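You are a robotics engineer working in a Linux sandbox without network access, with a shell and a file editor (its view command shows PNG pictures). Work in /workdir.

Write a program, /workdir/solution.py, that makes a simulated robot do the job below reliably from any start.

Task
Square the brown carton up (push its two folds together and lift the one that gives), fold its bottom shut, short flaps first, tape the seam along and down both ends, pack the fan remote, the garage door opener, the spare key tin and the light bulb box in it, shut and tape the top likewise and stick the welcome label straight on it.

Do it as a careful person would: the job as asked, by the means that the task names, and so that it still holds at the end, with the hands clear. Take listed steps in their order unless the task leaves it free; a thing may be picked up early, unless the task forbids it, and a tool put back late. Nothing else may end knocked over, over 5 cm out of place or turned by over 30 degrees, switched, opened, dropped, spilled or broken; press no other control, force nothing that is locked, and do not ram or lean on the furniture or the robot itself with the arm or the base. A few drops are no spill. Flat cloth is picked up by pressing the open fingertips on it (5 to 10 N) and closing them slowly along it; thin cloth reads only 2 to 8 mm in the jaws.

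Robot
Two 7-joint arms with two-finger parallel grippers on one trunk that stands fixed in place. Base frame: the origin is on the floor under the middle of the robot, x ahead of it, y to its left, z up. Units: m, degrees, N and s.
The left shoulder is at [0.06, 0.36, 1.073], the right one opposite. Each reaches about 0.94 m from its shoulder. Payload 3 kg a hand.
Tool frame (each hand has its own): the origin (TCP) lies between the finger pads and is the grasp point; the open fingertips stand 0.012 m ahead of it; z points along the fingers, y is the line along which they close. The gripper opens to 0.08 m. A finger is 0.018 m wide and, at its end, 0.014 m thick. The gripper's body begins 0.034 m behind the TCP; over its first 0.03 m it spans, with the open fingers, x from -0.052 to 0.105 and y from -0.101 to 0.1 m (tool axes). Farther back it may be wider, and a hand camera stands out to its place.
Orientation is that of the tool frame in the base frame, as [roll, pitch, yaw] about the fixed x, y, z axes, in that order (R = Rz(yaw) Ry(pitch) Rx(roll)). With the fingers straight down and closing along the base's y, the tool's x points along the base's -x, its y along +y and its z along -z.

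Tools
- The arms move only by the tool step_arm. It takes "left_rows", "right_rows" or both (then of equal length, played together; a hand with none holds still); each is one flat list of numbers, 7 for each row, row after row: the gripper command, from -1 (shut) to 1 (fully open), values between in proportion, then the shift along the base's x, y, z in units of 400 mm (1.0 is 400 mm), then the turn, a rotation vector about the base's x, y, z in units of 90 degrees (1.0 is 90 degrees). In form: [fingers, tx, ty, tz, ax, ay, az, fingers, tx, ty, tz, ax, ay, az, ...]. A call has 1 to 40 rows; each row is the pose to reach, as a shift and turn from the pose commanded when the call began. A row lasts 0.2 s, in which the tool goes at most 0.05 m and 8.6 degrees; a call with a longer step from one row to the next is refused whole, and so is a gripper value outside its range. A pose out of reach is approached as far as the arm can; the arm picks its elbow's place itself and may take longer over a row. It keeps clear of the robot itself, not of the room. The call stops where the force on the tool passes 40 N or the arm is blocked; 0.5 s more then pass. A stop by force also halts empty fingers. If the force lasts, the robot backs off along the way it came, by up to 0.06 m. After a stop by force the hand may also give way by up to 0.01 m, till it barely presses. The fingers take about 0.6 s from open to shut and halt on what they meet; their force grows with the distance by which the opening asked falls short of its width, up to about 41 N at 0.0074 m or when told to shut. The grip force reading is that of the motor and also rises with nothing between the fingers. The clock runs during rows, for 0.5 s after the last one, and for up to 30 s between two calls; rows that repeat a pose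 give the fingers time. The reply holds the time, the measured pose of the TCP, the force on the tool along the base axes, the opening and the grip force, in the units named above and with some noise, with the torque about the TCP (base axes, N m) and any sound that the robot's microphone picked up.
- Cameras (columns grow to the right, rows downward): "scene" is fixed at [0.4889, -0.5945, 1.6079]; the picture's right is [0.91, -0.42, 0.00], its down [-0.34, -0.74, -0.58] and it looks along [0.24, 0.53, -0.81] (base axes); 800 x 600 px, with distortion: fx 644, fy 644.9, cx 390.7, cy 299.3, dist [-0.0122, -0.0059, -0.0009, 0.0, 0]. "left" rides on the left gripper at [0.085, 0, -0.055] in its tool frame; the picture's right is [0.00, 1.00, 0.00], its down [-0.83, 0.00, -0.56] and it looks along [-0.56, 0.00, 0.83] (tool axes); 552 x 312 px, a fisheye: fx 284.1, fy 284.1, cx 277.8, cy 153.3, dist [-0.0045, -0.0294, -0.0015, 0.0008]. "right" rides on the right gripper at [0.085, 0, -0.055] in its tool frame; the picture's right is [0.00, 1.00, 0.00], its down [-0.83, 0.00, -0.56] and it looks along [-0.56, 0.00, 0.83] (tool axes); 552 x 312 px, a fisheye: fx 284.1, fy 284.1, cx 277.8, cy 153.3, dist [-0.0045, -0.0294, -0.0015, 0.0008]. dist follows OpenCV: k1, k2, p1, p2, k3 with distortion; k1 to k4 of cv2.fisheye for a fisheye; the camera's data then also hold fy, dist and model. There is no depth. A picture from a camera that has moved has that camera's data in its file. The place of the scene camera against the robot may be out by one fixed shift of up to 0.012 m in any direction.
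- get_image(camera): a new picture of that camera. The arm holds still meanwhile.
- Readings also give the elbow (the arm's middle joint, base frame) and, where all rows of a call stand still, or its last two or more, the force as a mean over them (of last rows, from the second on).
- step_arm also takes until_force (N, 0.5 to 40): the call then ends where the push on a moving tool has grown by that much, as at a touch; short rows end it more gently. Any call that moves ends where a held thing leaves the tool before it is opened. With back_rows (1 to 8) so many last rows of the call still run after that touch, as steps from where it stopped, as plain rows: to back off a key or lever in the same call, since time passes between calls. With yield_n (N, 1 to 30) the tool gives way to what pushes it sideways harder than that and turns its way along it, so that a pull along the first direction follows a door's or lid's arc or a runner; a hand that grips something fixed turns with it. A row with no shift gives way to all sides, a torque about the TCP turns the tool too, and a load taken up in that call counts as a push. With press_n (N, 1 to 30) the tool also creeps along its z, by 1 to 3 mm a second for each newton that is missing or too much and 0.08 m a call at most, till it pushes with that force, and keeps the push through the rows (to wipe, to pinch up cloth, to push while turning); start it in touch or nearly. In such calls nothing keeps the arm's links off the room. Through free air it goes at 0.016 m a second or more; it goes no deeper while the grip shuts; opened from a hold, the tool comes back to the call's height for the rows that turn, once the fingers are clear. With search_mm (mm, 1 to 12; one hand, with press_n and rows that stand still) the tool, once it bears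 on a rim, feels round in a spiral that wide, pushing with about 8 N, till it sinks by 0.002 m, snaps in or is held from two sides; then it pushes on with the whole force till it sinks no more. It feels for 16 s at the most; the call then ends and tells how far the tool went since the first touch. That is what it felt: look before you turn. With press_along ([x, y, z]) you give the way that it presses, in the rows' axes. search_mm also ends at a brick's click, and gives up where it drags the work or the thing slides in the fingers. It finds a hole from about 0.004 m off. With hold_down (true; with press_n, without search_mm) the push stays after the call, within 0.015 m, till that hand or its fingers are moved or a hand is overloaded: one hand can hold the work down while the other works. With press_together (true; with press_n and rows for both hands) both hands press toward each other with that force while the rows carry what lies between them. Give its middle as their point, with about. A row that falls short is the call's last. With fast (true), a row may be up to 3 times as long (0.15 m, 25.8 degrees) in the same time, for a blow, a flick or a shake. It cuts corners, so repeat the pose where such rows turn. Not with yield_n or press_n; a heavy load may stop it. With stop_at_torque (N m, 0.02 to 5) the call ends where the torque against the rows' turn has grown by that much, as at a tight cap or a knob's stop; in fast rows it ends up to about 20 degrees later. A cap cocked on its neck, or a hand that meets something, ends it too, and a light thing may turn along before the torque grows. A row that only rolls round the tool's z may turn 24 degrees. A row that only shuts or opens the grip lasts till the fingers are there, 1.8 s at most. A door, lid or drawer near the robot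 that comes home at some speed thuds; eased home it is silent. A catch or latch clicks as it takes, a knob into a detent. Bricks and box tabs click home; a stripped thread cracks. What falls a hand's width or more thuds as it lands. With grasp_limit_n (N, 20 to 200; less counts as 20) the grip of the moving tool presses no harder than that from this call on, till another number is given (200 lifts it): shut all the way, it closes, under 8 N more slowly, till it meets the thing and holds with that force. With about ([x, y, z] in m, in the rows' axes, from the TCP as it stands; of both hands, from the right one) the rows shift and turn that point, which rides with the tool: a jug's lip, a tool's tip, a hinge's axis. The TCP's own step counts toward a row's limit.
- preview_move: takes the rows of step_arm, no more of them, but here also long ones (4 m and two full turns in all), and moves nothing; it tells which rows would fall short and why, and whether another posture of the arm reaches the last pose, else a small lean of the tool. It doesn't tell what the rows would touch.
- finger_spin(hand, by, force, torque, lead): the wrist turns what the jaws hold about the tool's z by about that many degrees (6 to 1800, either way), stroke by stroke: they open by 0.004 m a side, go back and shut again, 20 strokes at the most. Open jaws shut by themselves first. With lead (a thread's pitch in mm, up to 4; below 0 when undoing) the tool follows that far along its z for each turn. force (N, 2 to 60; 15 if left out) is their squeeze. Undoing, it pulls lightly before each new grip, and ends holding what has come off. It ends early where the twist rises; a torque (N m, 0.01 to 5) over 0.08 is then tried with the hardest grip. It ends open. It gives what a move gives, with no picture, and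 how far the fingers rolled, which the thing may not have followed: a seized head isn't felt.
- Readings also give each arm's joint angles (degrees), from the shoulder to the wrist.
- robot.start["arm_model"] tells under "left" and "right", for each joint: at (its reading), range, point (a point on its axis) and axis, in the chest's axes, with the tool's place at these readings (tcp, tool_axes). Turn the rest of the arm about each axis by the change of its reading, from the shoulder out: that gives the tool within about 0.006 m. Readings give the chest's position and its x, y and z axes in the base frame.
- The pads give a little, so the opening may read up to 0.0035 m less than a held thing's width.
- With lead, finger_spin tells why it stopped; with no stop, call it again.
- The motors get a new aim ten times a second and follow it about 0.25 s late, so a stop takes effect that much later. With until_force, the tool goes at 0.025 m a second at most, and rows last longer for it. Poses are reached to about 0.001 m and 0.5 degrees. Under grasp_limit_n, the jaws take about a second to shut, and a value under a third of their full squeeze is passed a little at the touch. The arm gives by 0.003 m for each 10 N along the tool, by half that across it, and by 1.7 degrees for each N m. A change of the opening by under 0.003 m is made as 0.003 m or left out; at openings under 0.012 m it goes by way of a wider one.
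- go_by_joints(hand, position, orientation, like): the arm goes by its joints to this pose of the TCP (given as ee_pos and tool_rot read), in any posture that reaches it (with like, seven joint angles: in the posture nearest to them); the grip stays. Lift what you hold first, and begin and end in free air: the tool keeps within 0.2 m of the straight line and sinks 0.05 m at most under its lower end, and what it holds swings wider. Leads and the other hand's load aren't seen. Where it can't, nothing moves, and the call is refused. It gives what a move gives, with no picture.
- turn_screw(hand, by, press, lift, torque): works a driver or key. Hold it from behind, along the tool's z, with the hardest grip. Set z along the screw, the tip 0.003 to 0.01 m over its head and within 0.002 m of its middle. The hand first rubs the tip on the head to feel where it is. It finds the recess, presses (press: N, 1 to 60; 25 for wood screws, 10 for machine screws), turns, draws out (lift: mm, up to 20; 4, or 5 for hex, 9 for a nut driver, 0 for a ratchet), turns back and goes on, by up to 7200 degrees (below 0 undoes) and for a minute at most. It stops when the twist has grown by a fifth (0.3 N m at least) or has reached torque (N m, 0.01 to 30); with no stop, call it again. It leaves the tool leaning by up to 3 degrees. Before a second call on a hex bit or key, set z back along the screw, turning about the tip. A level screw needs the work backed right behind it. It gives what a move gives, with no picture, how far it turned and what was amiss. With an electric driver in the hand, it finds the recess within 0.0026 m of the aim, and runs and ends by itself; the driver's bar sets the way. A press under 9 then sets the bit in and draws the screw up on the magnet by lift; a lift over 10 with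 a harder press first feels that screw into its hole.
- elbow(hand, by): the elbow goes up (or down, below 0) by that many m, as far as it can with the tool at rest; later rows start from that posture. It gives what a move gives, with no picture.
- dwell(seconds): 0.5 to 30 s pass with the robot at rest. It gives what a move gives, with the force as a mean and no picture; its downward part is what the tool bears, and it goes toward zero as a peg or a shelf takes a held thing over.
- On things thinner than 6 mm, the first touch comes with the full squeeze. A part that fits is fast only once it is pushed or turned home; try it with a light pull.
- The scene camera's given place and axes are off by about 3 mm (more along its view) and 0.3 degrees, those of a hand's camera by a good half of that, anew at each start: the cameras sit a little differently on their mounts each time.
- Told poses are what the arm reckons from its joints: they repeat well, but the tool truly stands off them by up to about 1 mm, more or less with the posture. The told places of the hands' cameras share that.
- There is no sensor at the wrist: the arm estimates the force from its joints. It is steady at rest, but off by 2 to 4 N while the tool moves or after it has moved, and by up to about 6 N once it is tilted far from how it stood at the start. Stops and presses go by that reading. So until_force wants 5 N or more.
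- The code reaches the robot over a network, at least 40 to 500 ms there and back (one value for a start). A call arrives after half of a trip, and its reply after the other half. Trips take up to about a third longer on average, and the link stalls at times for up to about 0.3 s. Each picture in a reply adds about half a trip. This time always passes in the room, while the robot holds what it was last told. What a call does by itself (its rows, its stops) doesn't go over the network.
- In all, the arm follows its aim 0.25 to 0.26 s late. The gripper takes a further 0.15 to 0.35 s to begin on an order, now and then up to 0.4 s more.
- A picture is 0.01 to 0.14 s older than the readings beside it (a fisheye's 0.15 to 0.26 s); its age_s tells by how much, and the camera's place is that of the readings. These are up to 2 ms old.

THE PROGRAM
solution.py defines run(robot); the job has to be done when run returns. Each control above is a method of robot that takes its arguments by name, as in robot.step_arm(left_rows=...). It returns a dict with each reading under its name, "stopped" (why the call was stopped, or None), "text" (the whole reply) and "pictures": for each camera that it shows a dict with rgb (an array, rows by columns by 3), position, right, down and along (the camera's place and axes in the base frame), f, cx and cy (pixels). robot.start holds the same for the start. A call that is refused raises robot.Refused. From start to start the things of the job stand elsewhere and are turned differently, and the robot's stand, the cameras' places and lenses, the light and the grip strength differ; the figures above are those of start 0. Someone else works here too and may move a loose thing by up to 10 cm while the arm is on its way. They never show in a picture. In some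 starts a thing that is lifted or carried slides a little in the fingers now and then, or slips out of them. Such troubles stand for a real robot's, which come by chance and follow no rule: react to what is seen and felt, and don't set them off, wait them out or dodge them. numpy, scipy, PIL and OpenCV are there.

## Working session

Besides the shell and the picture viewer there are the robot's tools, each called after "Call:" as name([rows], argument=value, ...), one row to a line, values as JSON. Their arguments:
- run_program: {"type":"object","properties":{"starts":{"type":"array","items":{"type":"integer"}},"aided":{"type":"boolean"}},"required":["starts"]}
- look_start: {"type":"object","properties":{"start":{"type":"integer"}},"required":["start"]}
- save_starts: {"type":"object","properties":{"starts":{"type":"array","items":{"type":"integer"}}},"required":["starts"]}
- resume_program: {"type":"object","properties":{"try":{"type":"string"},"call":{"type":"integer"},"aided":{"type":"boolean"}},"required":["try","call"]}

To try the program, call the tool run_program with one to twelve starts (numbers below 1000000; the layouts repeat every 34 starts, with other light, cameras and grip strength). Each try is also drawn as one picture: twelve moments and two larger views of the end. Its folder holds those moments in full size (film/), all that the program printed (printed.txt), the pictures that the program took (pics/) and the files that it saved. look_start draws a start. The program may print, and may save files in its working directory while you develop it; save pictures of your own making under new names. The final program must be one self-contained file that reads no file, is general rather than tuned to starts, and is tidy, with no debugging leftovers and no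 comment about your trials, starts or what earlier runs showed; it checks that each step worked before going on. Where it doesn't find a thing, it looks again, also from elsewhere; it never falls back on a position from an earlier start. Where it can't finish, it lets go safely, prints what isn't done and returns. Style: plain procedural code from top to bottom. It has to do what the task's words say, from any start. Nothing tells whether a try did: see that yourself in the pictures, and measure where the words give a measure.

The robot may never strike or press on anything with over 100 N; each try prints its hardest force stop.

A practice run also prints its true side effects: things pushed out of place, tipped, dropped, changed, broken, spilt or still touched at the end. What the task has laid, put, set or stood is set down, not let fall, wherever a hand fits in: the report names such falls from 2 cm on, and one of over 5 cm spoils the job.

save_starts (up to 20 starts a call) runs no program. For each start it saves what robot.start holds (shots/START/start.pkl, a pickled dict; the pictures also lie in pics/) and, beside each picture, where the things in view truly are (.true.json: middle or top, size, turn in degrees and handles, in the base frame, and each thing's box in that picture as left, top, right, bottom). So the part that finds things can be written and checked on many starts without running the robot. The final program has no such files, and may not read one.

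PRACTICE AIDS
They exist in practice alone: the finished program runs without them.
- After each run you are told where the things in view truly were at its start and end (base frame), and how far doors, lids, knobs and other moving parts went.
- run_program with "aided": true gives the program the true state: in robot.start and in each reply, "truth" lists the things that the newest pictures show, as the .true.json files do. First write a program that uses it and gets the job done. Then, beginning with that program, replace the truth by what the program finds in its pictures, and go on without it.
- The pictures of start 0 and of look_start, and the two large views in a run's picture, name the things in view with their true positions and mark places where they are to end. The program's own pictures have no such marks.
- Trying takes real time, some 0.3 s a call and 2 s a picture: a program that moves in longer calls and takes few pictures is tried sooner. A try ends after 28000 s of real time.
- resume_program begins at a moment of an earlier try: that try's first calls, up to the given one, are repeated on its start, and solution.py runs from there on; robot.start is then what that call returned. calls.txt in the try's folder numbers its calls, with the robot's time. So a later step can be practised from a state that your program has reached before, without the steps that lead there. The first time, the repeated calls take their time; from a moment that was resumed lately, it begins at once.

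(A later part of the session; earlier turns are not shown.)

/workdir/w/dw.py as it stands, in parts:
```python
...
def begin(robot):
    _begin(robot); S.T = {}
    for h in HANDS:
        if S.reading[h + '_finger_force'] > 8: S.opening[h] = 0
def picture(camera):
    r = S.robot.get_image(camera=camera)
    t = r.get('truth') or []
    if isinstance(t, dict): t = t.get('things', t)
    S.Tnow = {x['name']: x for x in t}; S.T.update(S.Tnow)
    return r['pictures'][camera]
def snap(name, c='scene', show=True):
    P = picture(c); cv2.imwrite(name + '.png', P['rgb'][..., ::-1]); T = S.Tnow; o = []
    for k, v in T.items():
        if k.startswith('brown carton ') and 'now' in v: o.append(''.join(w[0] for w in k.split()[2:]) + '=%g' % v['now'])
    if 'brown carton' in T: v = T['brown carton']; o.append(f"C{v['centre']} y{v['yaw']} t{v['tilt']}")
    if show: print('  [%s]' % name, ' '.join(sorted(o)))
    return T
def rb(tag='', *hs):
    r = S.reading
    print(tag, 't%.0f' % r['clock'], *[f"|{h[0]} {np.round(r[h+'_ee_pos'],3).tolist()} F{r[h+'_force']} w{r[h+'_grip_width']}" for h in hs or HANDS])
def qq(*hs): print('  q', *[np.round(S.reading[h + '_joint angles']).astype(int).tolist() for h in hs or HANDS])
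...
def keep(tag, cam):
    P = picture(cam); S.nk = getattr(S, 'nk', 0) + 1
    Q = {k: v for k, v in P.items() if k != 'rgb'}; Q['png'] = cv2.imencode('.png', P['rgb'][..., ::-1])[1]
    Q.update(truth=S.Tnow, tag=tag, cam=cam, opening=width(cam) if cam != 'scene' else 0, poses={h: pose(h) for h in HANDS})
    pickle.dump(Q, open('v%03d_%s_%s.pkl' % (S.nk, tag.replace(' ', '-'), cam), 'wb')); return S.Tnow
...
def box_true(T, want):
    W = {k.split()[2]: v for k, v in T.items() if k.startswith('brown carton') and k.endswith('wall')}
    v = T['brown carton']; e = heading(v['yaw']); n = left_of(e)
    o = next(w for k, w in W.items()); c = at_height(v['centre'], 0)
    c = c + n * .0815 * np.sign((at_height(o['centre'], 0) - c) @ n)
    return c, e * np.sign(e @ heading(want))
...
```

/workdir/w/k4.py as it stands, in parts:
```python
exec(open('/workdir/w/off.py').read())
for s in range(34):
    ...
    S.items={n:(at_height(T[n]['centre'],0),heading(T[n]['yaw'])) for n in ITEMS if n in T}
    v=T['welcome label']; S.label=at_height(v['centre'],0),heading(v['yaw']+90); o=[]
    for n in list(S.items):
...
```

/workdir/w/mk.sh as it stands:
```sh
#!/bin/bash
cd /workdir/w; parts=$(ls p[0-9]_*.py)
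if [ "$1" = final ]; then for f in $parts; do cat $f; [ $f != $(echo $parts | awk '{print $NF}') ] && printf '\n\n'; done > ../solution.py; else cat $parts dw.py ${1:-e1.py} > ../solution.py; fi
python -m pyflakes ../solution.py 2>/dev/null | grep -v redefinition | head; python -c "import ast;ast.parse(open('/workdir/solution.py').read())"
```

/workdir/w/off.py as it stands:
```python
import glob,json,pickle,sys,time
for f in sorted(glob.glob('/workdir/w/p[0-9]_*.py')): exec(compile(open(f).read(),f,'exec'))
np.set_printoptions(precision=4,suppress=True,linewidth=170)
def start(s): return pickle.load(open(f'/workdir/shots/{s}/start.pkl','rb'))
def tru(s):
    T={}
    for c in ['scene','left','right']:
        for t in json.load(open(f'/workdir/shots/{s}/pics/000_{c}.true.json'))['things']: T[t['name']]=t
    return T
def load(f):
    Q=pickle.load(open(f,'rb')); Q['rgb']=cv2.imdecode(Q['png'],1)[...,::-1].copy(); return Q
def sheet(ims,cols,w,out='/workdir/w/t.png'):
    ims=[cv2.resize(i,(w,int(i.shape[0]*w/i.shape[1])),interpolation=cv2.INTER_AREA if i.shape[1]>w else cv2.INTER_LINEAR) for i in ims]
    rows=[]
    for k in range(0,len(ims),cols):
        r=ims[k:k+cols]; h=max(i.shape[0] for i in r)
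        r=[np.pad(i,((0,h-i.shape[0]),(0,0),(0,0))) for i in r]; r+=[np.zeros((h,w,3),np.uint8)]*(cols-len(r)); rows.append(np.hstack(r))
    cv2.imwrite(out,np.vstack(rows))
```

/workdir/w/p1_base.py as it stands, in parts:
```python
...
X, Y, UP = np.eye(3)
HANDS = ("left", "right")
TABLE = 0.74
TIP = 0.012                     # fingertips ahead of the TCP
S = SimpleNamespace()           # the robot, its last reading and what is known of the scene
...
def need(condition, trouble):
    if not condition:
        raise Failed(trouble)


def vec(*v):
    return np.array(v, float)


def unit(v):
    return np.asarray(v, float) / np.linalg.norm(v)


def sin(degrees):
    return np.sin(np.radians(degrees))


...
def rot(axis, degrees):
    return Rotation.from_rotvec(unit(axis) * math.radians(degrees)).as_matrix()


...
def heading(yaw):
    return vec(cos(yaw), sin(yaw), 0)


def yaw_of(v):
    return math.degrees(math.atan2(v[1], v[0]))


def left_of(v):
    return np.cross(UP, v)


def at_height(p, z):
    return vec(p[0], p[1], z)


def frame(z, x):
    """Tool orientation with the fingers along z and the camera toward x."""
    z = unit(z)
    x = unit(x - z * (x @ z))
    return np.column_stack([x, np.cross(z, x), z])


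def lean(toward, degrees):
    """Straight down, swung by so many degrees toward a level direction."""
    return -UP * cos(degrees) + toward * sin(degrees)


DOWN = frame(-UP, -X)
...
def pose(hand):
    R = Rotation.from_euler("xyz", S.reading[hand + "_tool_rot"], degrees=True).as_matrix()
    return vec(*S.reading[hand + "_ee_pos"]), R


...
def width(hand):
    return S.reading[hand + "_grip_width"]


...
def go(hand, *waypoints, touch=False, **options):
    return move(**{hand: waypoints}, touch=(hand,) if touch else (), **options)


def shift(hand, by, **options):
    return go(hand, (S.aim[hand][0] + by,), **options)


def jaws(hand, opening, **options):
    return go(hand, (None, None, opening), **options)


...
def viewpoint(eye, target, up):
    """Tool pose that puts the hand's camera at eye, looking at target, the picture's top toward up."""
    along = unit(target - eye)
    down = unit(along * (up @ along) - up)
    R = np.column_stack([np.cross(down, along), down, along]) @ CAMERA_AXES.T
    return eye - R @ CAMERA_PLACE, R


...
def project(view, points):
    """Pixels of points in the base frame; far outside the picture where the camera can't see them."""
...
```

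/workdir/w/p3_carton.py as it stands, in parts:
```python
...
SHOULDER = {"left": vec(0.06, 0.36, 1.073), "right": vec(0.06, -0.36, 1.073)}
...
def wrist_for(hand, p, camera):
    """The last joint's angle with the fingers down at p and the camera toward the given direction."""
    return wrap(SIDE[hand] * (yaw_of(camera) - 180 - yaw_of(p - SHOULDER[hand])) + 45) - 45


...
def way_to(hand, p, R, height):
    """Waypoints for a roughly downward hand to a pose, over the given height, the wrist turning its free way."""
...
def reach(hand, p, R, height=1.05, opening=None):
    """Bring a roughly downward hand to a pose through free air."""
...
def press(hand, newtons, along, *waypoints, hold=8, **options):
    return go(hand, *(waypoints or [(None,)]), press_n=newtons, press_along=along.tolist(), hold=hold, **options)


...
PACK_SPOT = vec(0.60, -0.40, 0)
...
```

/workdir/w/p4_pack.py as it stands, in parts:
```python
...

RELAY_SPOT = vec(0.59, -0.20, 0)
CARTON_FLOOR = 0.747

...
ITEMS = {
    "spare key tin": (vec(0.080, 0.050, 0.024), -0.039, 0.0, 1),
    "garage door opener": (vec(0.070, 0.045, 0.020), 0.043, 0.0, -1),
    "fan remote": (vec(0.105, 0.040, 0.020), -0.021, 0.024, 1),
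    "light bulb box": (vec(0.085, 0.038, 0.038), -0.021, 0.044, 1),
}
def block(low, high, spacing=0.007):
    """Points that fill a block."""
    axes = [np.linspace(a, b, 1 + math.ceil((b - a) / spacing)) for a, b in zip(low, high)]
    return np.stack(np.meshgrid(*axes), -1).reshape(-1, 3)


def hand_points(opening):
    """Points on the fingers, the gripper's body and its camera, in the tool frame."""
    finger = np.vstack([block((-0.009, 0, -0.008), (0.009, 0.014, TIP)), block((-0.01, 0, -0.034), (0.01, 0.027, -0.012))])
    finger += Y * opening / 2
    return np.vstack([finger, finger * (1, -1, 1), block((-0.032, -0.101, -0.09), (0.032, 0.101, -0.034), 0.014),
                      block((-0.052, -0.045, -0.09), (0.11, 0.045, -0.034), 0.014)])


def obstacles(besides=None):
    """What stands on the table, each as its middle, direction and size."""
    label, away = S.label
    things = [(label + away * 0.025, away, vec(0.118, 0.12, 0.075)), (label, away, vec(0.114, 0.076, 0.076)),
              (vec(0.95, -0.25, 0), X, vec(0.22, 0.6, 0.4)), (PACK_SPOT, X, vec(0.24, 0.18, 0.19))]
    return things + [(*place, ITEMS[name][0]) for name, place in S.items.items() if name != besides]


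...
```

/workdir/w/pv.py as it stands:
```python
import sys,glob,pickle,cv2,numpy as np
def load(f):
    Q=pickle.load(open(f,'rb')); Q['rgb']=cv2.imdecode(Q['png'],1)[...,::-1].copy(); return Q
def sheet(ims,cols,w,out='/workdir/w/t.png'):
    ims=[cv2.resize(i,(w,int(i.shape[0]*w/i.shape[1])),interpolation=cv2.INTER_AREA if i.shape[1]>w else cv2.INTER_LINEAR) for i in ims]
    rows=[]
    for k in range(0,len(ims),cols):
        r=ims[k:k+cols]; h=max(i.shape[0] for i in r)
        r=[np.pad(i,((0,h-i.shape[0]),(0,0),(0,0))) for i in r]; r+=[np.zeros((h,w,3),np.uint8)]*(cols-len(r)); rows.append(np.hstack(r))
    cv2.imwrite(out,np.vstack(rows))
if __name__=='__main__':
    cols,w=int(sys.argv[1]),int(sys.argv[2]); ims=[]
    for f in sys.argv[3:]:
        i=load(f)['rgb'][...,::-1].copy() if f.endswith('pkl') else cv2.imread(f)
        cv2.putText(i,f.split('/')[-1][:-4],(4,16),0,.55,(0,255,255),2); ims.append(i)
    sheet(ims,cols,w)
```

View /workdir/w/t.png

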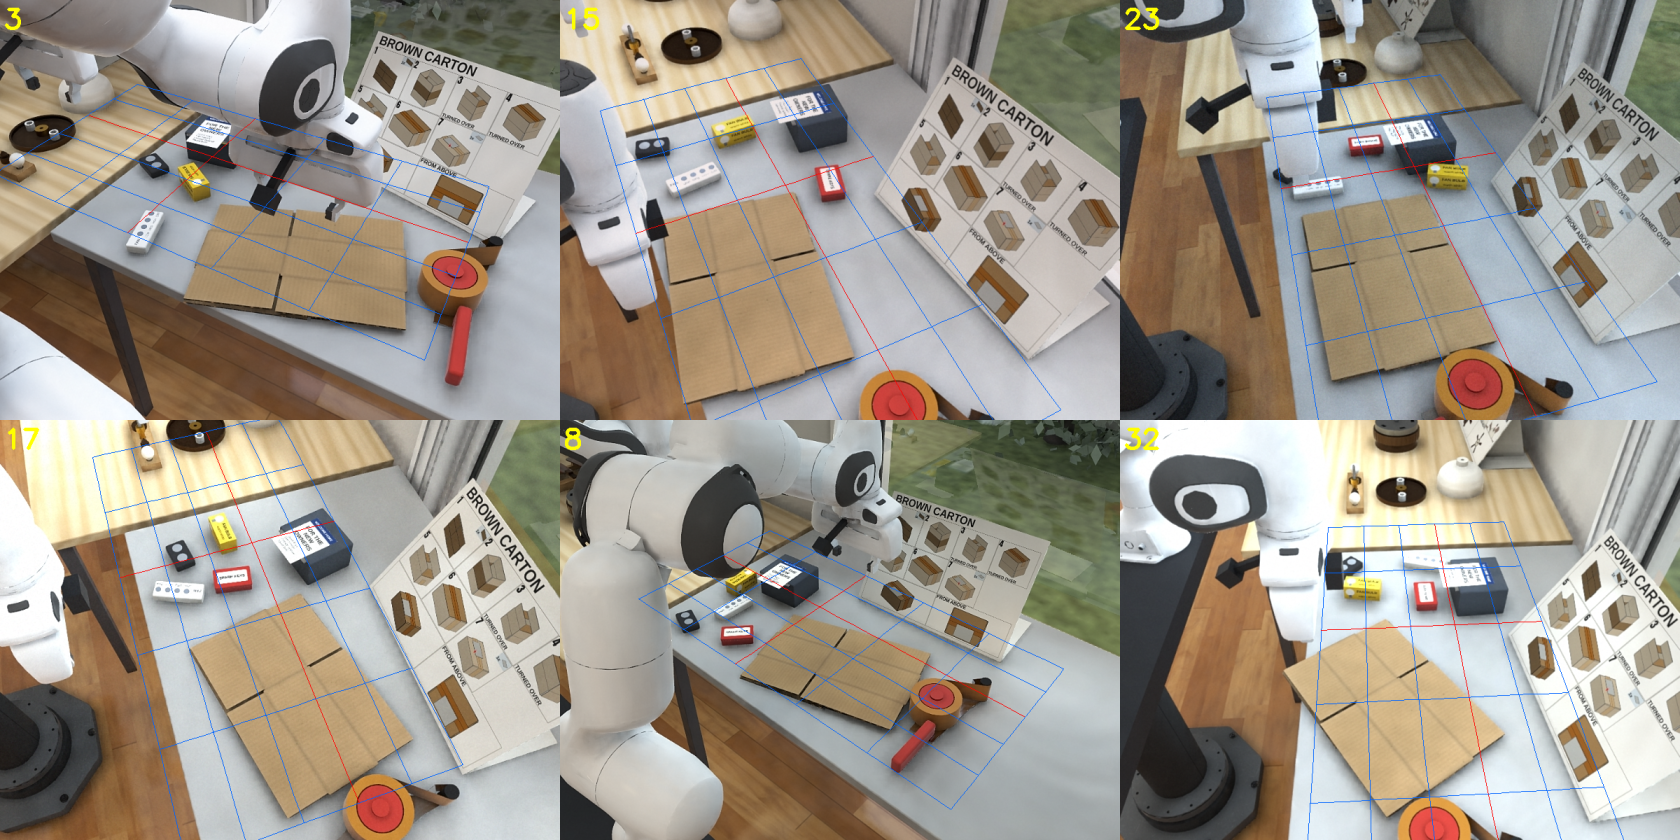

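```bash
cd /workdir/w; python - <<'E'
exec(open('/workdir/w/off.py').read())
for s in range(34):
    T=tru(s); print(s,[(k[:5],T[k]['centre'][1],T[k]['foot_top_z'][0]) for k in('globe bulb','finial nut','center post') if k in T][:2], 'maxy',max(T[n]['centre'][1] for n in [*ITEMS,'welcome label'] if n in T),end=' || ')
def warp(P,z,x0=.3,x1=1.1,y0=-.3,y1=.6,res=.002):
    xs=np.arange(x1,x0,-res); ys=np.arange(y1,y0,-res)
    G=np.stack([*np.meshgrid(xs,ys,indexing='ij'),np.full((len(xs),len(ys)),z)],-1)
    q=project(P,G).astype(np.float32); im=cv2.remap(P['rgb'][...,::-1],q[...,0],q[...,1],cv2.INTER_LINEAR)
    for y in(.3,.4): cv2.line(im,(int((y1-y)/res),0),(int((y1-y)/res),len(xs)),(0,0,255),1)
    return im
import glob
ims=[]
for s in (1,12,17,24,26,3,30,5,6):
    f=sorted(glob.glob(f'/workdir/runs/047_start{s}/v*left.pkl'))[0]; P=load(f); im=warp(P,.74); cv2.putText(im,str(s),(5,30),0,1,(0,255,255),2); ims.append(im)
sheet(ims,5,330)
E
```

```text
0 [] maxy 0.225 || 1 [('globe', 0.438, 0.747)] maxy 0.177 || 2 [] maxy 0.134 || 3 [] maxy 0.09 || 4 [('globe', 0.488, 0.747), ('finia', 0.532, 0.76)] maxy 0.256 || 5 [('globe', 0.388, 0.747)] maxy 0.149 || 6 [('globe', 0.388, 0.747)] maxy 0.113 || 7 [('globe', 0.488, 0.747)] maxy 0.185 || 8 [] maxy 0.216 || 9 [] maxy 0.107 || 10 [('globe', 0.388, 0.747), ('finia', 0.432, 0.76)] maxy 0.132 || 11 [('globe', 0.488, 0.747)] maxy 0.24 || 12 [] maxy 0.128 || 13 [] maxy 0.24 || 14 [('globe', 0.438, 0.747), ('finia', 0.482, 0.76)] maxy 0.192 || 15 [] maxy 0.218 || 16 [] maxy 0.229 || 17 [('globe', 0.338, 0.747), ('finia', 0.382, 0.76)] maxy 0.046 || 18 [('globe', 0.438, 0.747), ('finia', 0.482, 0.76)] maxy 0.18 || 19 [('globe', 0.438, 0.747), ('finia', 0.482, 0.76)] maxy 0.176 || 20 [] maxy 0.186 || 21 [] maxy 0.178 || 22 [('globe',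 0.488, 0.747), ('finia', 0.532, 0.76)] maxy 0.217 || 23 [] maxy 0.092 || 24 [('globe', 0.388, 0.747)] maxy 0.133 || 25 [('globe', 0.438, 0.747)] maxy 0.193 || 26 [('globe', 0.488, 0.747)] maxy 0.238 || 27 [('globe', 0.488, 0.747)] maxy 0.231 || 28 [('globe', 0.338, 0.747), ('finia', 0.382, 0.76)] maxy 0.099 || 29 [('globe', 0.488, 0.747), ('finia', 0.532, 0.76)] maxy 0.244 || 30 [] maxy 0.229 || 31 [] maxy 0.187 || 32 [('globe', 0.488, 0.747)] maxy 0.22 || 33 [('globe', 0.488, 0.747)] maxy 0.246 || Traceback (most recent call last):
  File "<stdin>", line 13, in <module>
IndexError: list index out of range
```

View /workdir/w/t.png

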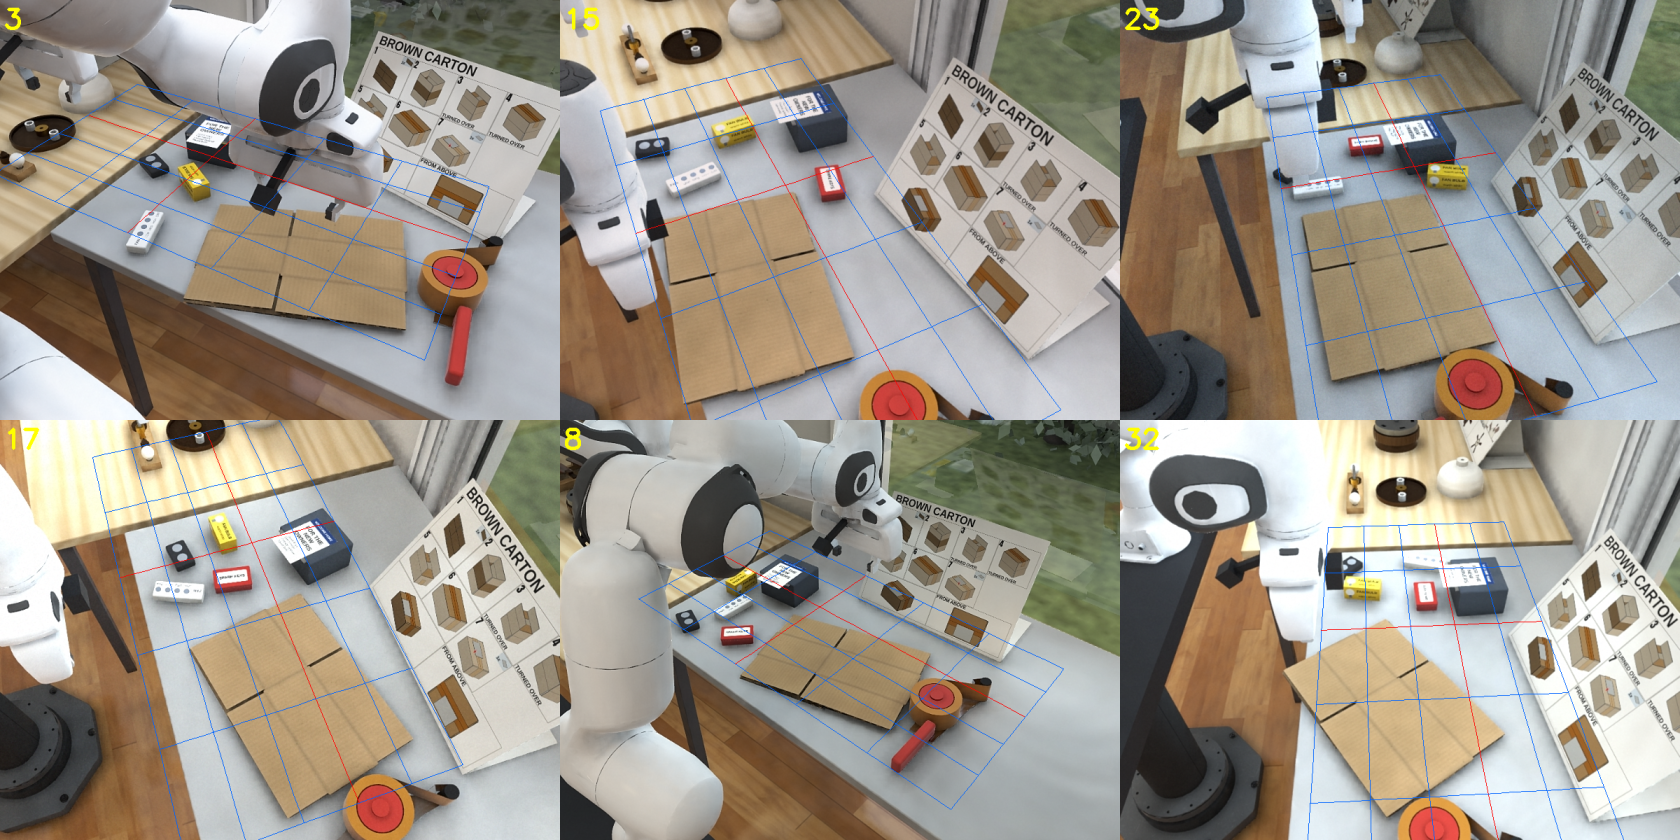

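```bash
cd /workdir/w; python - <<'E'
s=open('p4_pack.py').read()
i=s.index('def obstacles(')
s=s[:i].replace('RELAY_SPOT = vec(0.59, -0.20, 0)\n','RELAY_SPOTS = [vec(x, -0.2, 0) for x in (0.6, 0.57, 0.64, 0.68)]\n')+'''def obstacles(besides):
    """What stands on the table, each as its middle, direction and size: feeder, label, leaflet, carton, items."""
    label, away = S.label
    things = [(label + away * 0.025, away, vec(0.118, 0.12, 0.075)), (label, away, vec(0.114, 0.076, 0.076)),
              (vec(S.far_side + 0.2, -0.25, 0), X, vec(0.2, 0.6, 0.4)), (*S.box, vec(0.235, 0.175, 0.19))]
    return things + [(*place, ITEMS[name][0]) for name, place in S.items.items() if name != besides]


def clearance(points, things):
    least = 1.0
    for centre, along, size in things:
        d = points - at_height(centre, TABLE)
        outside = np.column_stack([abs(d @ along) - size[0] / 2, abs(d @ left_of(along)) - size[1] / 2, d[:, 2] - size[2]])
        least = min(least, (np.linalg.norm(np.maximum(outside, 0), axis=1) + np.minimum(outside.max(1), 0)).min())
    return least


def item_points(name, centre, along):
    half = ITEMS[name][0] / 2
    return at_height(centre, TABLE + half[2]) + block(-half, half, 0.012) @ np.array([along, left_of(along), UP])


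def hand_for(p, R):
    """The hand that reaches a pose, the left by choice, or None."""
    for hand in HANDS if p[1] < 0.03 else HANDS[:1]:
        if -190 < wrist_for(hand, p, R[:, 0]) < 100 and 0.36 < np.linalg.norm(p - R[:, 2] * 0.23 - SHOULDER[hand]) < 0.775:
            return hand


def best_grip(name, centre, along):
    """The grip across an item's width that has most room around it: that room, and the pose."""
    size, things = ITEMS[name][0], obstacles(name)
    hand, options = hand_points(size[1] + 0.022), [(-1.0, -1.0, None, None)]
    for tilt, slide, camera in itertools.product((0, 15, -15, 30), (0, -0.15, 0.15, -0.27, 0.27), (along, -along)):
        R = frame(lean(camera, tilt), camera)
        p = at_height(centre + along * slide * size[0], TABLE + size[2] / 2 + 0.007)
        awkward = abs(tilt) * 1e-4 + abs(slide) * 0.01
        if hand_for(p, R) and options[-1][0] < 0.012 - awkward:
            room = clearance(p + hand @ R.T, things)
            options.append(max(options[-1], (min(room, 0.012) - awkward, room, p, R), key=lambda option: option[0]))
    _, room, p, R = options[-1]
    return min(room, clearance(item_points(name, centre, along), things[:2]) + 0.002), p, R


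def best_slide(name):
    """Where to press on a hemmed-in item with shut fingertips, and by how much to slide it to get a grip on it."""
    (centre, along), size, things = S.items[name], ITEMS[name][0], obstacles(name)
    hand, body = hand_points(0), item_points(name, centre, along)
    presses = []
    for yaw, tilt, slide in itertools.product(range(0, 360, 15), (0, 20, 35, 48), (0, -0.2, 0.2)):
        R = frame(lean(heading(yaw), tilt), heading(yaw))
        p = at_height(centre + along * slide * size[0], TABLE + size[2] + 0.009 * sin(tilt)) - R[:, 2] * TIP
        if hand_for(p, R):
            presses.append((min(clearance(p + hand @ R.T, things), 0.015) - tilt * 1e-4 - abs(slide) * 0.01, p, R))
    presses = sorted(presses, key=lambda option: -option[0])[:6]
    options, tight, shares = [], min(0.008, clearance(body, things) - 0.001), np.linspace(0, 1, 6)[1:]
    for distance, yaw in itertools.product((0.03, 0.055, 0.085, 0.12), range(0, 360, 20)):
        by = heading(yaw) * distance
        x, y, _ = centre + by
        if x > min(centre[0], 0.55) and y < S.left_side and clearance(np.vstack([body + by * k for k in shares]), things) > tight:
            room = best_grip(name, centre + by, along)[0]
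            if room == -1:
                room = -0.1 * x
            for score, p, R in presses:
                if hand_for(p + by, R):
                    free = min(score, clearance(np.vstack([p + by * k + hand @ R.T for k in shares[::2]]), things))
                    options.append((3 * free + min(room, 0.016) - distance * 0.03, free, room, p, R, by))
    need(options, f"the {name} is hemmed in")
    return max(options, key=lambda option: option[0])[1:]


def slide_item(name):
    _, _, p, R, by = best_slide(name)
    hand = min(hand_for(p, R), hand_for(p + by, R), key=lambda hand: hand != hand_for(p, R))
    make_way_for(hand)
    reach(hand, p + UP * 0.008, R, height=0.93, opening=0); rb('over', hand); qq()
    press(hand, 8, -UP, hold=12); rb('pressed', hand)
    press(hand, 8, -UP, (S.aim[hand][0] + by,), hold=1, step=0.006); rb('slid', hand)
    shift(hand, UP * 0.12)
    S.items[name] = S.items[name][0] + by, S.items[name][1]


def make_way_for(hand):
    """Draw the other hand back."""
    other = HANDS[hand == "left"]
    p = vec(0.42, 0.3 if other == "left" else -0.56, 1.12)
    if np.linalg.norm(S.aim[other][0] - p) > 0.02:
        reach(other, p, DOWN, opening=0.08)


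def grip_item(hand, name, p, R):
    """True when the item hangs in the fingers, a little above the table."""
    thickness = ITEMS[name][0][1]
    reach(hand, p + UP * 0.07, R, height=0.93, opening=thickness + 0.022)
    if go(hand, (p,), step=0.015, may_stop=True):
        jaws(hand, 0); rb('grip', hand)
        if abs(width(hand) - thickness) < 0.005 and shift(hand, UP * 0.02, step=0.01, may_stop=True):
            return True
    jaws(hand, thickness + 0.022)
    shift(hand, UP * 0.1)
    return False


def relay(name):
    """Bring an item to a free spot beside the carton, where the right hand can take it as it needs to."""
    (centre, along), size = S.items[name], ITEMS[name][0]
    room, p, R = best_grip(name, centre, along)
    if room < 0.007:
        return slide_item(name)
    hand = hand_for(p, R)
    make_way_for(hand)
    if not grip_item(hand, name, p, R):
        return
    hand_at = hand_points(size[1] + 0.022) @ DOWN.T + UP * (TABLE + 0.017)
    spot = max(RELAY_SPOTS, key=lambda spot: min(0.01, clearance(
        np.vstack([spot + hand_at, item_points(name, spot, X)]), obstacles(name))))
    turns = [rot(UP, yaw - yaw_of(along)) for yaw in (0, 180)]
    turn = min(turns, key=lambda Q: -(Q @ R)[0, 2] + 0.01 * (Q @ R)[0, 0])
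    p, R = spot + turn @ (p - centre), turn @ R
    go(hand, *way_to(hand, p + UP * 0.015, R, 0.89)); qq()
    go(hand, (p + UP * 0.001,), step=0.005)
    jaws(hand, size[1] + 0.022)
    shift(hand, UP * 0.1)
    S.items[name] = spot, X


def put_in_carton(name):
    (centre, along), (size, place, level, side) = S.items[name], ITEMS[name]
    camera = along * np.sign(-along[0])
    height = min(size[2] + 0.002, 0.03)
    make_way_for("right")
    if not grip_item("right", name, at_height(centre - camera * (0.021 + place * side), TABLE + height), frame(lean(camera, 10), camera)):
        return
    middle, seam = S.box
    camera = left_of(seam) * side
    R = frame(lean(camera, 10), camera)
    p = at_height(middle - camera * 0.021, max(0.781, CARTON_FLOOR + level + height + 0.001))
    go("right", *way_to("right", at_height(p + camera * 0.021, 0.985), R, 0.985), (at_height(p + camera * 0.018, 0.935),), (at_height(p, 0.92),)); qq()
    for z in (.86,.82,.80,.79):
        if z > p[2]: go("right", (at_height(p, z),), step=0.01, hold=1); rb(z, 'right')
    go("right", (p,), step=0.005, hold=1); rb('in', 'right')
    jaws("right", size[1] + 0.016)
    go("right", (p + UP * 0.02,), (at_height(p, 0.93),), (at_height(p, 1.0),), step=0.015)
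'''
open('p4_pack.py','w').write(s)
s=open('dw.py').read()
s+='''def see_item(name):
    c = S.items[name][0]; hand = 'left' if c[1] > -.17 else 'right'; make_way_for(hand)
    t = at_height(c, TABLE); back = unit(at_height(SHOULDER[hand] - t, 0))
    far = np.linalg.norm(at_height(SHOULDER[hand] - t, 0))
    reach(hand, *viewpoint(t + back * max(.12, far - .58) + UP * .27, t, back), height=1.0, opening=.08)
    T = keep('item-' + name.split()[-1], hand)
    for n in S.items:
        if n in T: S.items[n] = at_height(T[n]['centre'], 0), heading(T[n]['yaw'])
def truth_items():
    picture('scene'); T = S.T
    S.items = {n: (at_height(T[n]['centre'], 0), heading(T[n]['yaw'])) for n in ITEMS}
    v = T['welcome label']; S.label = at_height(v['centre'], 0), heading(v['yaw'] + 90)
    P = np.array([c for c, _ in [*S.items.values(), S.label]]); S.far_side = max(.74, P[:, 0].max()); S.left_side = P[:, 1].max() + .03
'''
open('dw.py','w').write(s)
E
cat > k4.py <<'E'
exec(open('/workdir/w/off.py').read())
S.box=PACK_SPOT,X
for s in range(34):
    T=tru(s)
    S.items={n:(at_height(T[n]['centre'],0),heading(T[n]['yaw'])) for n in ITEMS if n in T}
    v=T['welcome label']; S.label=at_height(v['centre'],0),heading(v['yaw']+90); o=[]
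    P = np.array([c for c, _ in [*S.items.values(), S.label]]); S.far_side = max(.74, P[:, 0].max()); S.left_side = P[:, 1].max() + .03
    for n in list(S.items):
        for k in range(3):
            room,p,R=best_grip(n,*S.items[n])
            if room>=.007:
                if hand_for(p,R)=='right': o.append(n+' by right')
                break
            try:
                c,r2,p,R,by=best_slide(n); S.items[n]=S.items[n][0]+by,S.items[n][1]
                o.append(f"{n.split()[-1]}: room {room*1e3:.0f} -> {hand_for(p,R)[0]} {c*1e3:.0f} tilt {math.degrees(math.asin(R[2,0])):.0f} by {by[:2].round(2)} room {r2*1e3:.0f}")
            except Failed as e: o.append(str(e))
        del S.items[n]
    if o: print(s,' | '.join(o))
E
python k4.py
cat > e1.py <<'E'
def run(robot):
    begin(robot); S.box=vec(.6024,-.4005,0),heading(-1); truth_items()
    for name in ITEMS:
        for k in range(4):
            see_item(name); print(name, S.items[name][0], round(yaw_of(S.items[name][1])))
            if S.items[name][0][1] < -.18: break
            relay(name)
        put_in_carton(name); del S.items[name]
        go('right', viewpoint(at_height(PACK_SPOT,1.12)-X*.03, at_height(PACK_SPOT,.76), -X)); T=keep('inside','right'); snap('i','right')
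        for n in ITEMS:
            if n in T and n not in S.items: print('    ',n,T[n]['centre'],T[n]['yaw'],T[n]['tilt'])
        S.box=box_true({**S.T,**T},0) if 0 else S.box
E
./mk.sh; tail -1 ../runs/057_start2/calls.txt
```

```text
0 box: room -11 -> l 13 tilt 20 by [0.01 0.05] room 16
2 tin: room -12 -> l 15 tilt 0 by [0.04 0.07] room 11
3 spare key tin by right | opener: room 4 -> l 15 tilt 0 by [-0.02  0.02] room 17
4 tin: room -7 -> l 12 tilt 20 by [-0.04 -0.07] room 24 | remote: room 3 -> l 15 tilt 0 by [0.01 0.03] room 13
5 spare key tin by right
7 tin: room -13 -> l 12 tilt 35 by [-0.02 -0.02] room 16 | spare key tin by right
8 box: room -5 -> l 13 tilt 0 by [-0.03  0.01] room 20
10 spare key tin by right | remote: room -9 -> l 15 tilt 0 by [0.04 0.07] room 21
14 tin: room 5 -> l 13 tilt 20 by [ 0.01 -0.03] room 19 | spare key tin by right | box: room 6 -> l 12 tilt 35 by [0.01 0.03] room 20
15 tin: room -1000 -> r 12 tilt 35 by [-0.08  0.  ] room 89 | spare key tin by right
16 opener: room -8 -> l 1 tilt 35 by [0.08 0.03] room 18 | box: room 4 -> l 13 tilt 20 by [-0.01  0.03] room 17
17 spare key tin by right | garage door opener by right
19 box: room -10 -> l 15 tilt 0 by [-0.01  0.05] room 18
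20 opener: room 6 -> l 12 tilt 0 by [-0.01  0.03] room 13
21 tin: room 6 -> l 15 tilt 0 by [-0.03  0.01] room 16 | box: room -16 -> l 13 tilt 20 by [-0.12  0.  ] room 12
23 tin: room 0 -> l 13 tilt 20 by [-0.01  0.03] room 16 | box: room -36 -> r -5 tilt 20 by [-0.01 -0.08] room 19 | light bulb box by right
32 tin: room -23 -> l 12 tilt 35 by [-0.01 -0.08] room 20 | spare key tin by right
168 381.7 s get_image
```

Call:
resume_program(try="057_start2", call=168, aided=true)

```text
start 2: the program ran to its end; ended at 622 s after 119 calls; force stops 0; side effects: none; picture: runs/060_start2/film.png
truly, at the start (base frame, m): brown carton middle [0.665, -0.216, 0.742], turned -78.0 degrees; fan remote middle [0.522, -0.069, 0.75], turned -178.0 degrees; brown carton inside top [0.621, -0.225, 0.823], turned -78.0 degrees; garage door opener middle [0.482, 0.134, 0.75], turned -131.0 degrees; spare key tin middle [0.53, 0.03, 0.752], turned 79.0 degrees; light bulb box middle [0.679, 0.117, 0.759], turned 123.0 degrees; welcome label middle [0.673, -0.016, 0.815], turned -89.0 degrees; brown carton back bottom flap middle [0.607, -0.391, 0.751], turned to 0.0 degrees (shut 90.0, open 0.0); brown carton front bottom flap middle [0.575, -0.235, 0.742], turned to 0.0 degrees (shut 90.0, open 0.0); brown carton left bottom flap middle [0.573, -0.204, 0.748], turned to 0.0 degrees (shut 90.0, open 0.0); brown carton right bottom flap middle [0.617, -0.42, 0.745], turned to -0.0 degrees (shut 90.0, open 0.0); brown carton back wall middle [0.697, -0.373, 0.751], turned to 178.0 degrees (shut 90.0, open 0.0); brown carton left wall middle [0.659, -0.187, 0.748], turned to 2.0 degrees (shut 90.0, open 0.0); label feeder middle [0.699, -0.016, 0.777],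 turned -89.0 degrees; brown carton right wall middle [0.703, -0.403, 0.745], turned to 2.0 degrees (shut 90.0, open 0.0)
truly, at the end (base frame, m): brown carton middle [0.607, -0.488, 0.792], turned 179.0 degrees; fan remote middle [0.603, -0.422, 0.778], turned 89.0 degrees; brown carton inside top [0.609, -0.406, 0.748], turned 179.0 degrees; garage door opener middle [0.605, -0.363, 0.753], turned -91.0 degrees; spare key tin middle [0.602, -0.439, 0.756], turned 89.0 degrees; light bulb box middle [0.603, -0.421, 0.807], turned 89.0 degrees; welcome label middle [0.673, -0.016, 0.815], turned -89.0 degrees; brown carton back top flap middle [0.604, -0.324, 0.884], turned to -1.3 degrees (shut 90.0, open 0.0); brown carton front top flap middle [0.607, -0.489, 0.884], turned to -1.5 degrees (shut 90.0, open 0.0); brown carton left top flap middle [0.717, -0.408, 0.88], turned to 0.0 degrees (shut 90.0, open 0.0); brown carton right top flap middle [0.494, -0.405, 0.88], turned to 1.2 degrees (shut 90.0, open 0.0); brown carton back wall middle [0.604, -0.324, 0.792], turned to 92.3 degrees (shut 90.0, open 0.0); brown carton left wall middle [0.717, -0.408, 0.792], turned to 87.7 degrees (shut 90.0, open 0.0); brown carton right wall middle [0.494, -0.404, 0.792], turned to 87.7 degrees (shut 90.0, open 0.0); brown carton left bottom flap middle [0.677, -0.409, 0.746], turned to 89.8 degrees (shut 90.0, open 0.0); brown carton back bottom flap middle [0.603, -0.365, 0.742], turned to 90.0 degrees (shut 90.0, open 0.0)
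truly, parts that move: brown carton back bottom flap turns from 90 (shut) to 0 (open) degrees: 0 at the start, -0.1 to 90.3 on the way, 90 at the end; brown carton front bottom flap turns from 90 (shut) to 0 (open) degrees: 0 at the start, -0.2 to 90.3 on the way, 90.1 at the end; brown carton left bottom flap turns from 90 (shut) to 0 (open) degrees: 0 at the start, 0 to 90.7 on the way, 89.8 at the end; brown carton right bottom flap turns from 90 (shut) to 0 (open) degrees: -0 at the start, -0 to 90.7 on the way, 89.8 at the end; brown carton back wall turns from 90 (shut) to 0 (open) degrees: 178 at the start, 90.8 to 178 on the way, 92.3 at the end; brown carton left wall turns from 90 (shut) to 0 (open) degrees: 2 at the start, 2 to 89.2 on the way, 87.7 at the end; brown carton right wall turns from 90 (shut) to 0 (open) degrees: 2 at the start, 2 to 89.2 on the way, 87.7 at the end; brown carton left top flap turns from 90 (shut) to 0 (open) degrees: 0 at the start, 0 to 0 on the way, 0 at the end
44, 0.756] 89.0 0
garage door opener [0.482 0.134 0.   ] -131
grip t467 |l [0.482, 0.134, 0.757] F[0.0, 0.1, -0.1] w0.0444
  q [55, 68, -16, 56, 17, 58, 40] [-48, -27, 17, 138, 8, 69, -36]
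garage door opener [ 0.601 -0.2    0.   ] -180
grip t490 |r [0.579, -0.201, 0.762] F[0.6, 4.0, 0.7] w0.0444
  q [45, -40, -30, 144, -20, 74, 27] [-44, 17, 45, 126, -31, 46, -66]
0.86 t499 |r [0.603, -0.379, 0.86] F[1.9, 4.5, -1.1] w0.0444
0.82 t501 |r [0.602, -0.38, 0.82] F[2.6, 1.0, -1.5] w0.0444
0.8 t502 |r [0.604, -0.379, 0.8] F[0.5, 0.9, -2.4] w0.0444
0.79 t503 |r [0.602, -0.38, 0.79] F[0.3, 1.5, -0.8] w0.0444
in t505 |r [0.603, -0.379, 0.789] F[-6.1, 0.5, 17.6] w0.0444
  [i] C[0.608, -0.477, 0.792] y179.0 t90 btf=-1.5 bw=92.3 fbf=90.1 ftf=-1.5 lbf=89.9 ltf=0 lw=87.7 rtf=1.2 rw=87.7
     spare key tin [0.603, -0.428, 0.756] 89.0 0
     garage door opener [0.604, -0.356, 0.766] -91.0 22
fan remote [ 0.522 -0.069  0.   ] -178
grip t526 |l [0.522, -0.069, 0.757] F[-0.4, 0.1, -0.6] w0.0396
  q [58, 70, -22, 55, 24, 59, 37] [-50, -28, 18, 138, 8, 69, -37]
fan remote [ 0.601 -0.198  0.   ] -180
grip t548 |r [0.601, -0.198, 0.761] F[-0.3, 3.8, -0.5] w0.0396
  q [53, -44, -35, 144, -24, 76, 32] [-40, 14, 32, 126, 3, 43, 80]
0.86 t557 |r [0.603, -0.422, 0.859] F[2.2, 2.8, 0.5] w0.0393
0.82 t558 |r [0.602, -0.421, 0.82] F[1.9, 2.6, -1.6] w0.0393
0.8 t560 |r [0.602, -0.422, 0.8] F[1.0, 3.2, 0.0] w0.0396
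in t561 |r [0.602, -0.422, 0.794] F[0.3, 2.7, -2.1] w0.0396
  [i] C[0.607, -0.488, 0.792] y179.0 t90 bbf=90 btf=-1.3 bw=92.3 ftf=-1.5 lbf=89.8 ltf=0 lw=87.7 rtf=1.2 rw=87.7
     spare key tin [0.602, -0.439, 0.756] 89.0 0
     garage door opener [0.605, -0.363, 0.753] -91.0 0
     fan remote [0.603, -0.422, 0.778] 89.0 0
light bulb box [0.679 0.117 0.   ] 123
grip t581 |l [0.672, 0.127, 0.766] F[0.4, 0.9, -1.1] w0.0368
  q [66, 69, -32, 60, 35, 59, 33] [-55, -28, 23, 137, 11, 69, -39]
light bulb box [ 0.601 -0.199  0.   ] -180
grip t604 |r [0.601, -0.198, 0.77] F[2.9, 1.3, -1.4] w0.0368
  q [65, -51, -44, 142, -32, 81, 40] [-45, 16, 37, 127, 1, 42, 81]
0.86 t612 |r [0.602, -0.421, 0.86] F[0.7, 2.7, -1.1] w0.0368
in t614 |r [0.602, -0.422, 0.822] F[2.0, 2.3, -0.4] w0.0368
  [i] C[0.607, -0.488, 0.792] y179.0 t90 bbf=90 btf=-1.3 bw=92.3 ftf=-1.5 lbf=89.8 ltf=0 lw=87.7 rtf=1.2 rw=87.7
     spare key tin [0.602, -0.439, 0.756] 89.0 0
     garage door opener [0.605, -0.363, 0.753] -91.0 0
     fan remote [0.603, -0.422, 0.778] 89.0 0
     light bulb box [0.603, -0.421, 0.807] 89.0 0
```

```bash
cd /workdir/w; d=$(ls -d ../runs/*_start2 | tail -1); head -30 $d/printed.txt | cut -c1-200; python pv.py 3 520 $d/v*inside*.pkl $(ls $d/v*item*.pkl | head -5)
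```

```text
spare key tin [0.53 0.03 0.  ] 79
over t390 |l [0.53, 0.029, 0.784] F[0.0, -0.2, 0.2] w0.0
  q [47, 33, -11, 120, 13, 28, -19] [-43, -27, 12, 138, 6, 68, -34]
pressed t393 |l [0.53, 0.029, 0.777] F[-0.6, -1.1, 8.2] w0.0
slid t397 |l [0.573, 0.102, 0.777] F[-0.6, -3.1, 7.7] w0.0
spare key tin [0.572 0.103 0.   ] 79
grip t408 |l [0.574, 0.115, 0.759] F[0.3, -0.4, 1.0] w0.0497
  q [57, 66, -17, 60, 19, 56, 38] [-42, -27, 12, 138, 6, 68, -34]
spare key tin [ 0.6 -0.2  0. ] -180
grip t432 |r [0.582, -0.199, 0.766] F[2.0, 2.7, 0.3] w0.0497
  q [49, -42, -32, 144, -22, 75, 30] [-35, 14, 27, 127, 6, 42, 78]
0.86 t440 |r [0.602, -0.421, 0.86] F[0.4, 2.2, 0.5] w0.0497
0.82 t442 |r [0.602, -0.422, 0.82] F[0.0, 2.4, -0.7] w0.0497
0.8 t443 |r [0.602, -0.422, 0.8] F[1.3, 1.8, -1.2] w0.0497
0.79 t444 |r [0.602, -0.421, 0.79] F[1.9, 2.8, -1.3] w0.0497
in t446 |r [0.602, -0.421, 0.781] F[1.4, 2.6, -0.9] w0.0497
  [i] C[0.607, -0.489, 0.792] y179.0 t90 bbf=90.1 btf=-1.1 bw=92.3 ftf=-1.5 lbf=89.9 ltf=0 lw=87.7 rtf=1.2 rw=87.7
     spare key tin [0.602, -0.44, 0.756] 89.0 0
garage door opener [0.482 0.134 0.   ] -131
grip t467 |l [0.482, 0.134, 0.757] F[0.0, 0.1, -0.1] w0.0444
  q [55, 68, -16, 56, 17, 58, 40] [-48, -27, 17, 138, 8, 69, -36]
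garage door opener [ 0.601 -0.2    0.   ] -180
grip t490 |r [0.579, -0.201, 0.762] F[0.6, 4.0, 0.7] w0.0444
  q [45, -40, -30, 144, -20, 74, 27] [-44, 17, 45, 126, -31, 46, -66]
0.86 t499 |r [0.603, -0.379, 0.86] F[1.9, 4.5, -1.1] w0.0444
0.82 t501 |r [0.602, -0.38, 0.82] F[2.6, 1.0, -1.5] w0.0444
0.8 t502 |r [0.604, -0.379, 0.8] F[0.5, 0.9, -2.4] w0.0444
0.79 t503 |r [0.602, -0.38, 0.79] F[0.3, 1.5, -0.8] w0.0444
in t505 |r [0.603, -0.379, 0.789] F[-6.1, 0.5, 17.6] w0.0444
  [i] C[0.608, -0.477, 0.792] y179.0 t90 btf=-1.5 bw=92.3 fbf=90.1 ftf=-1.5 lbf=89.9 ltf=0 lw=87.7 rtf=1.2 rw=87.7
```

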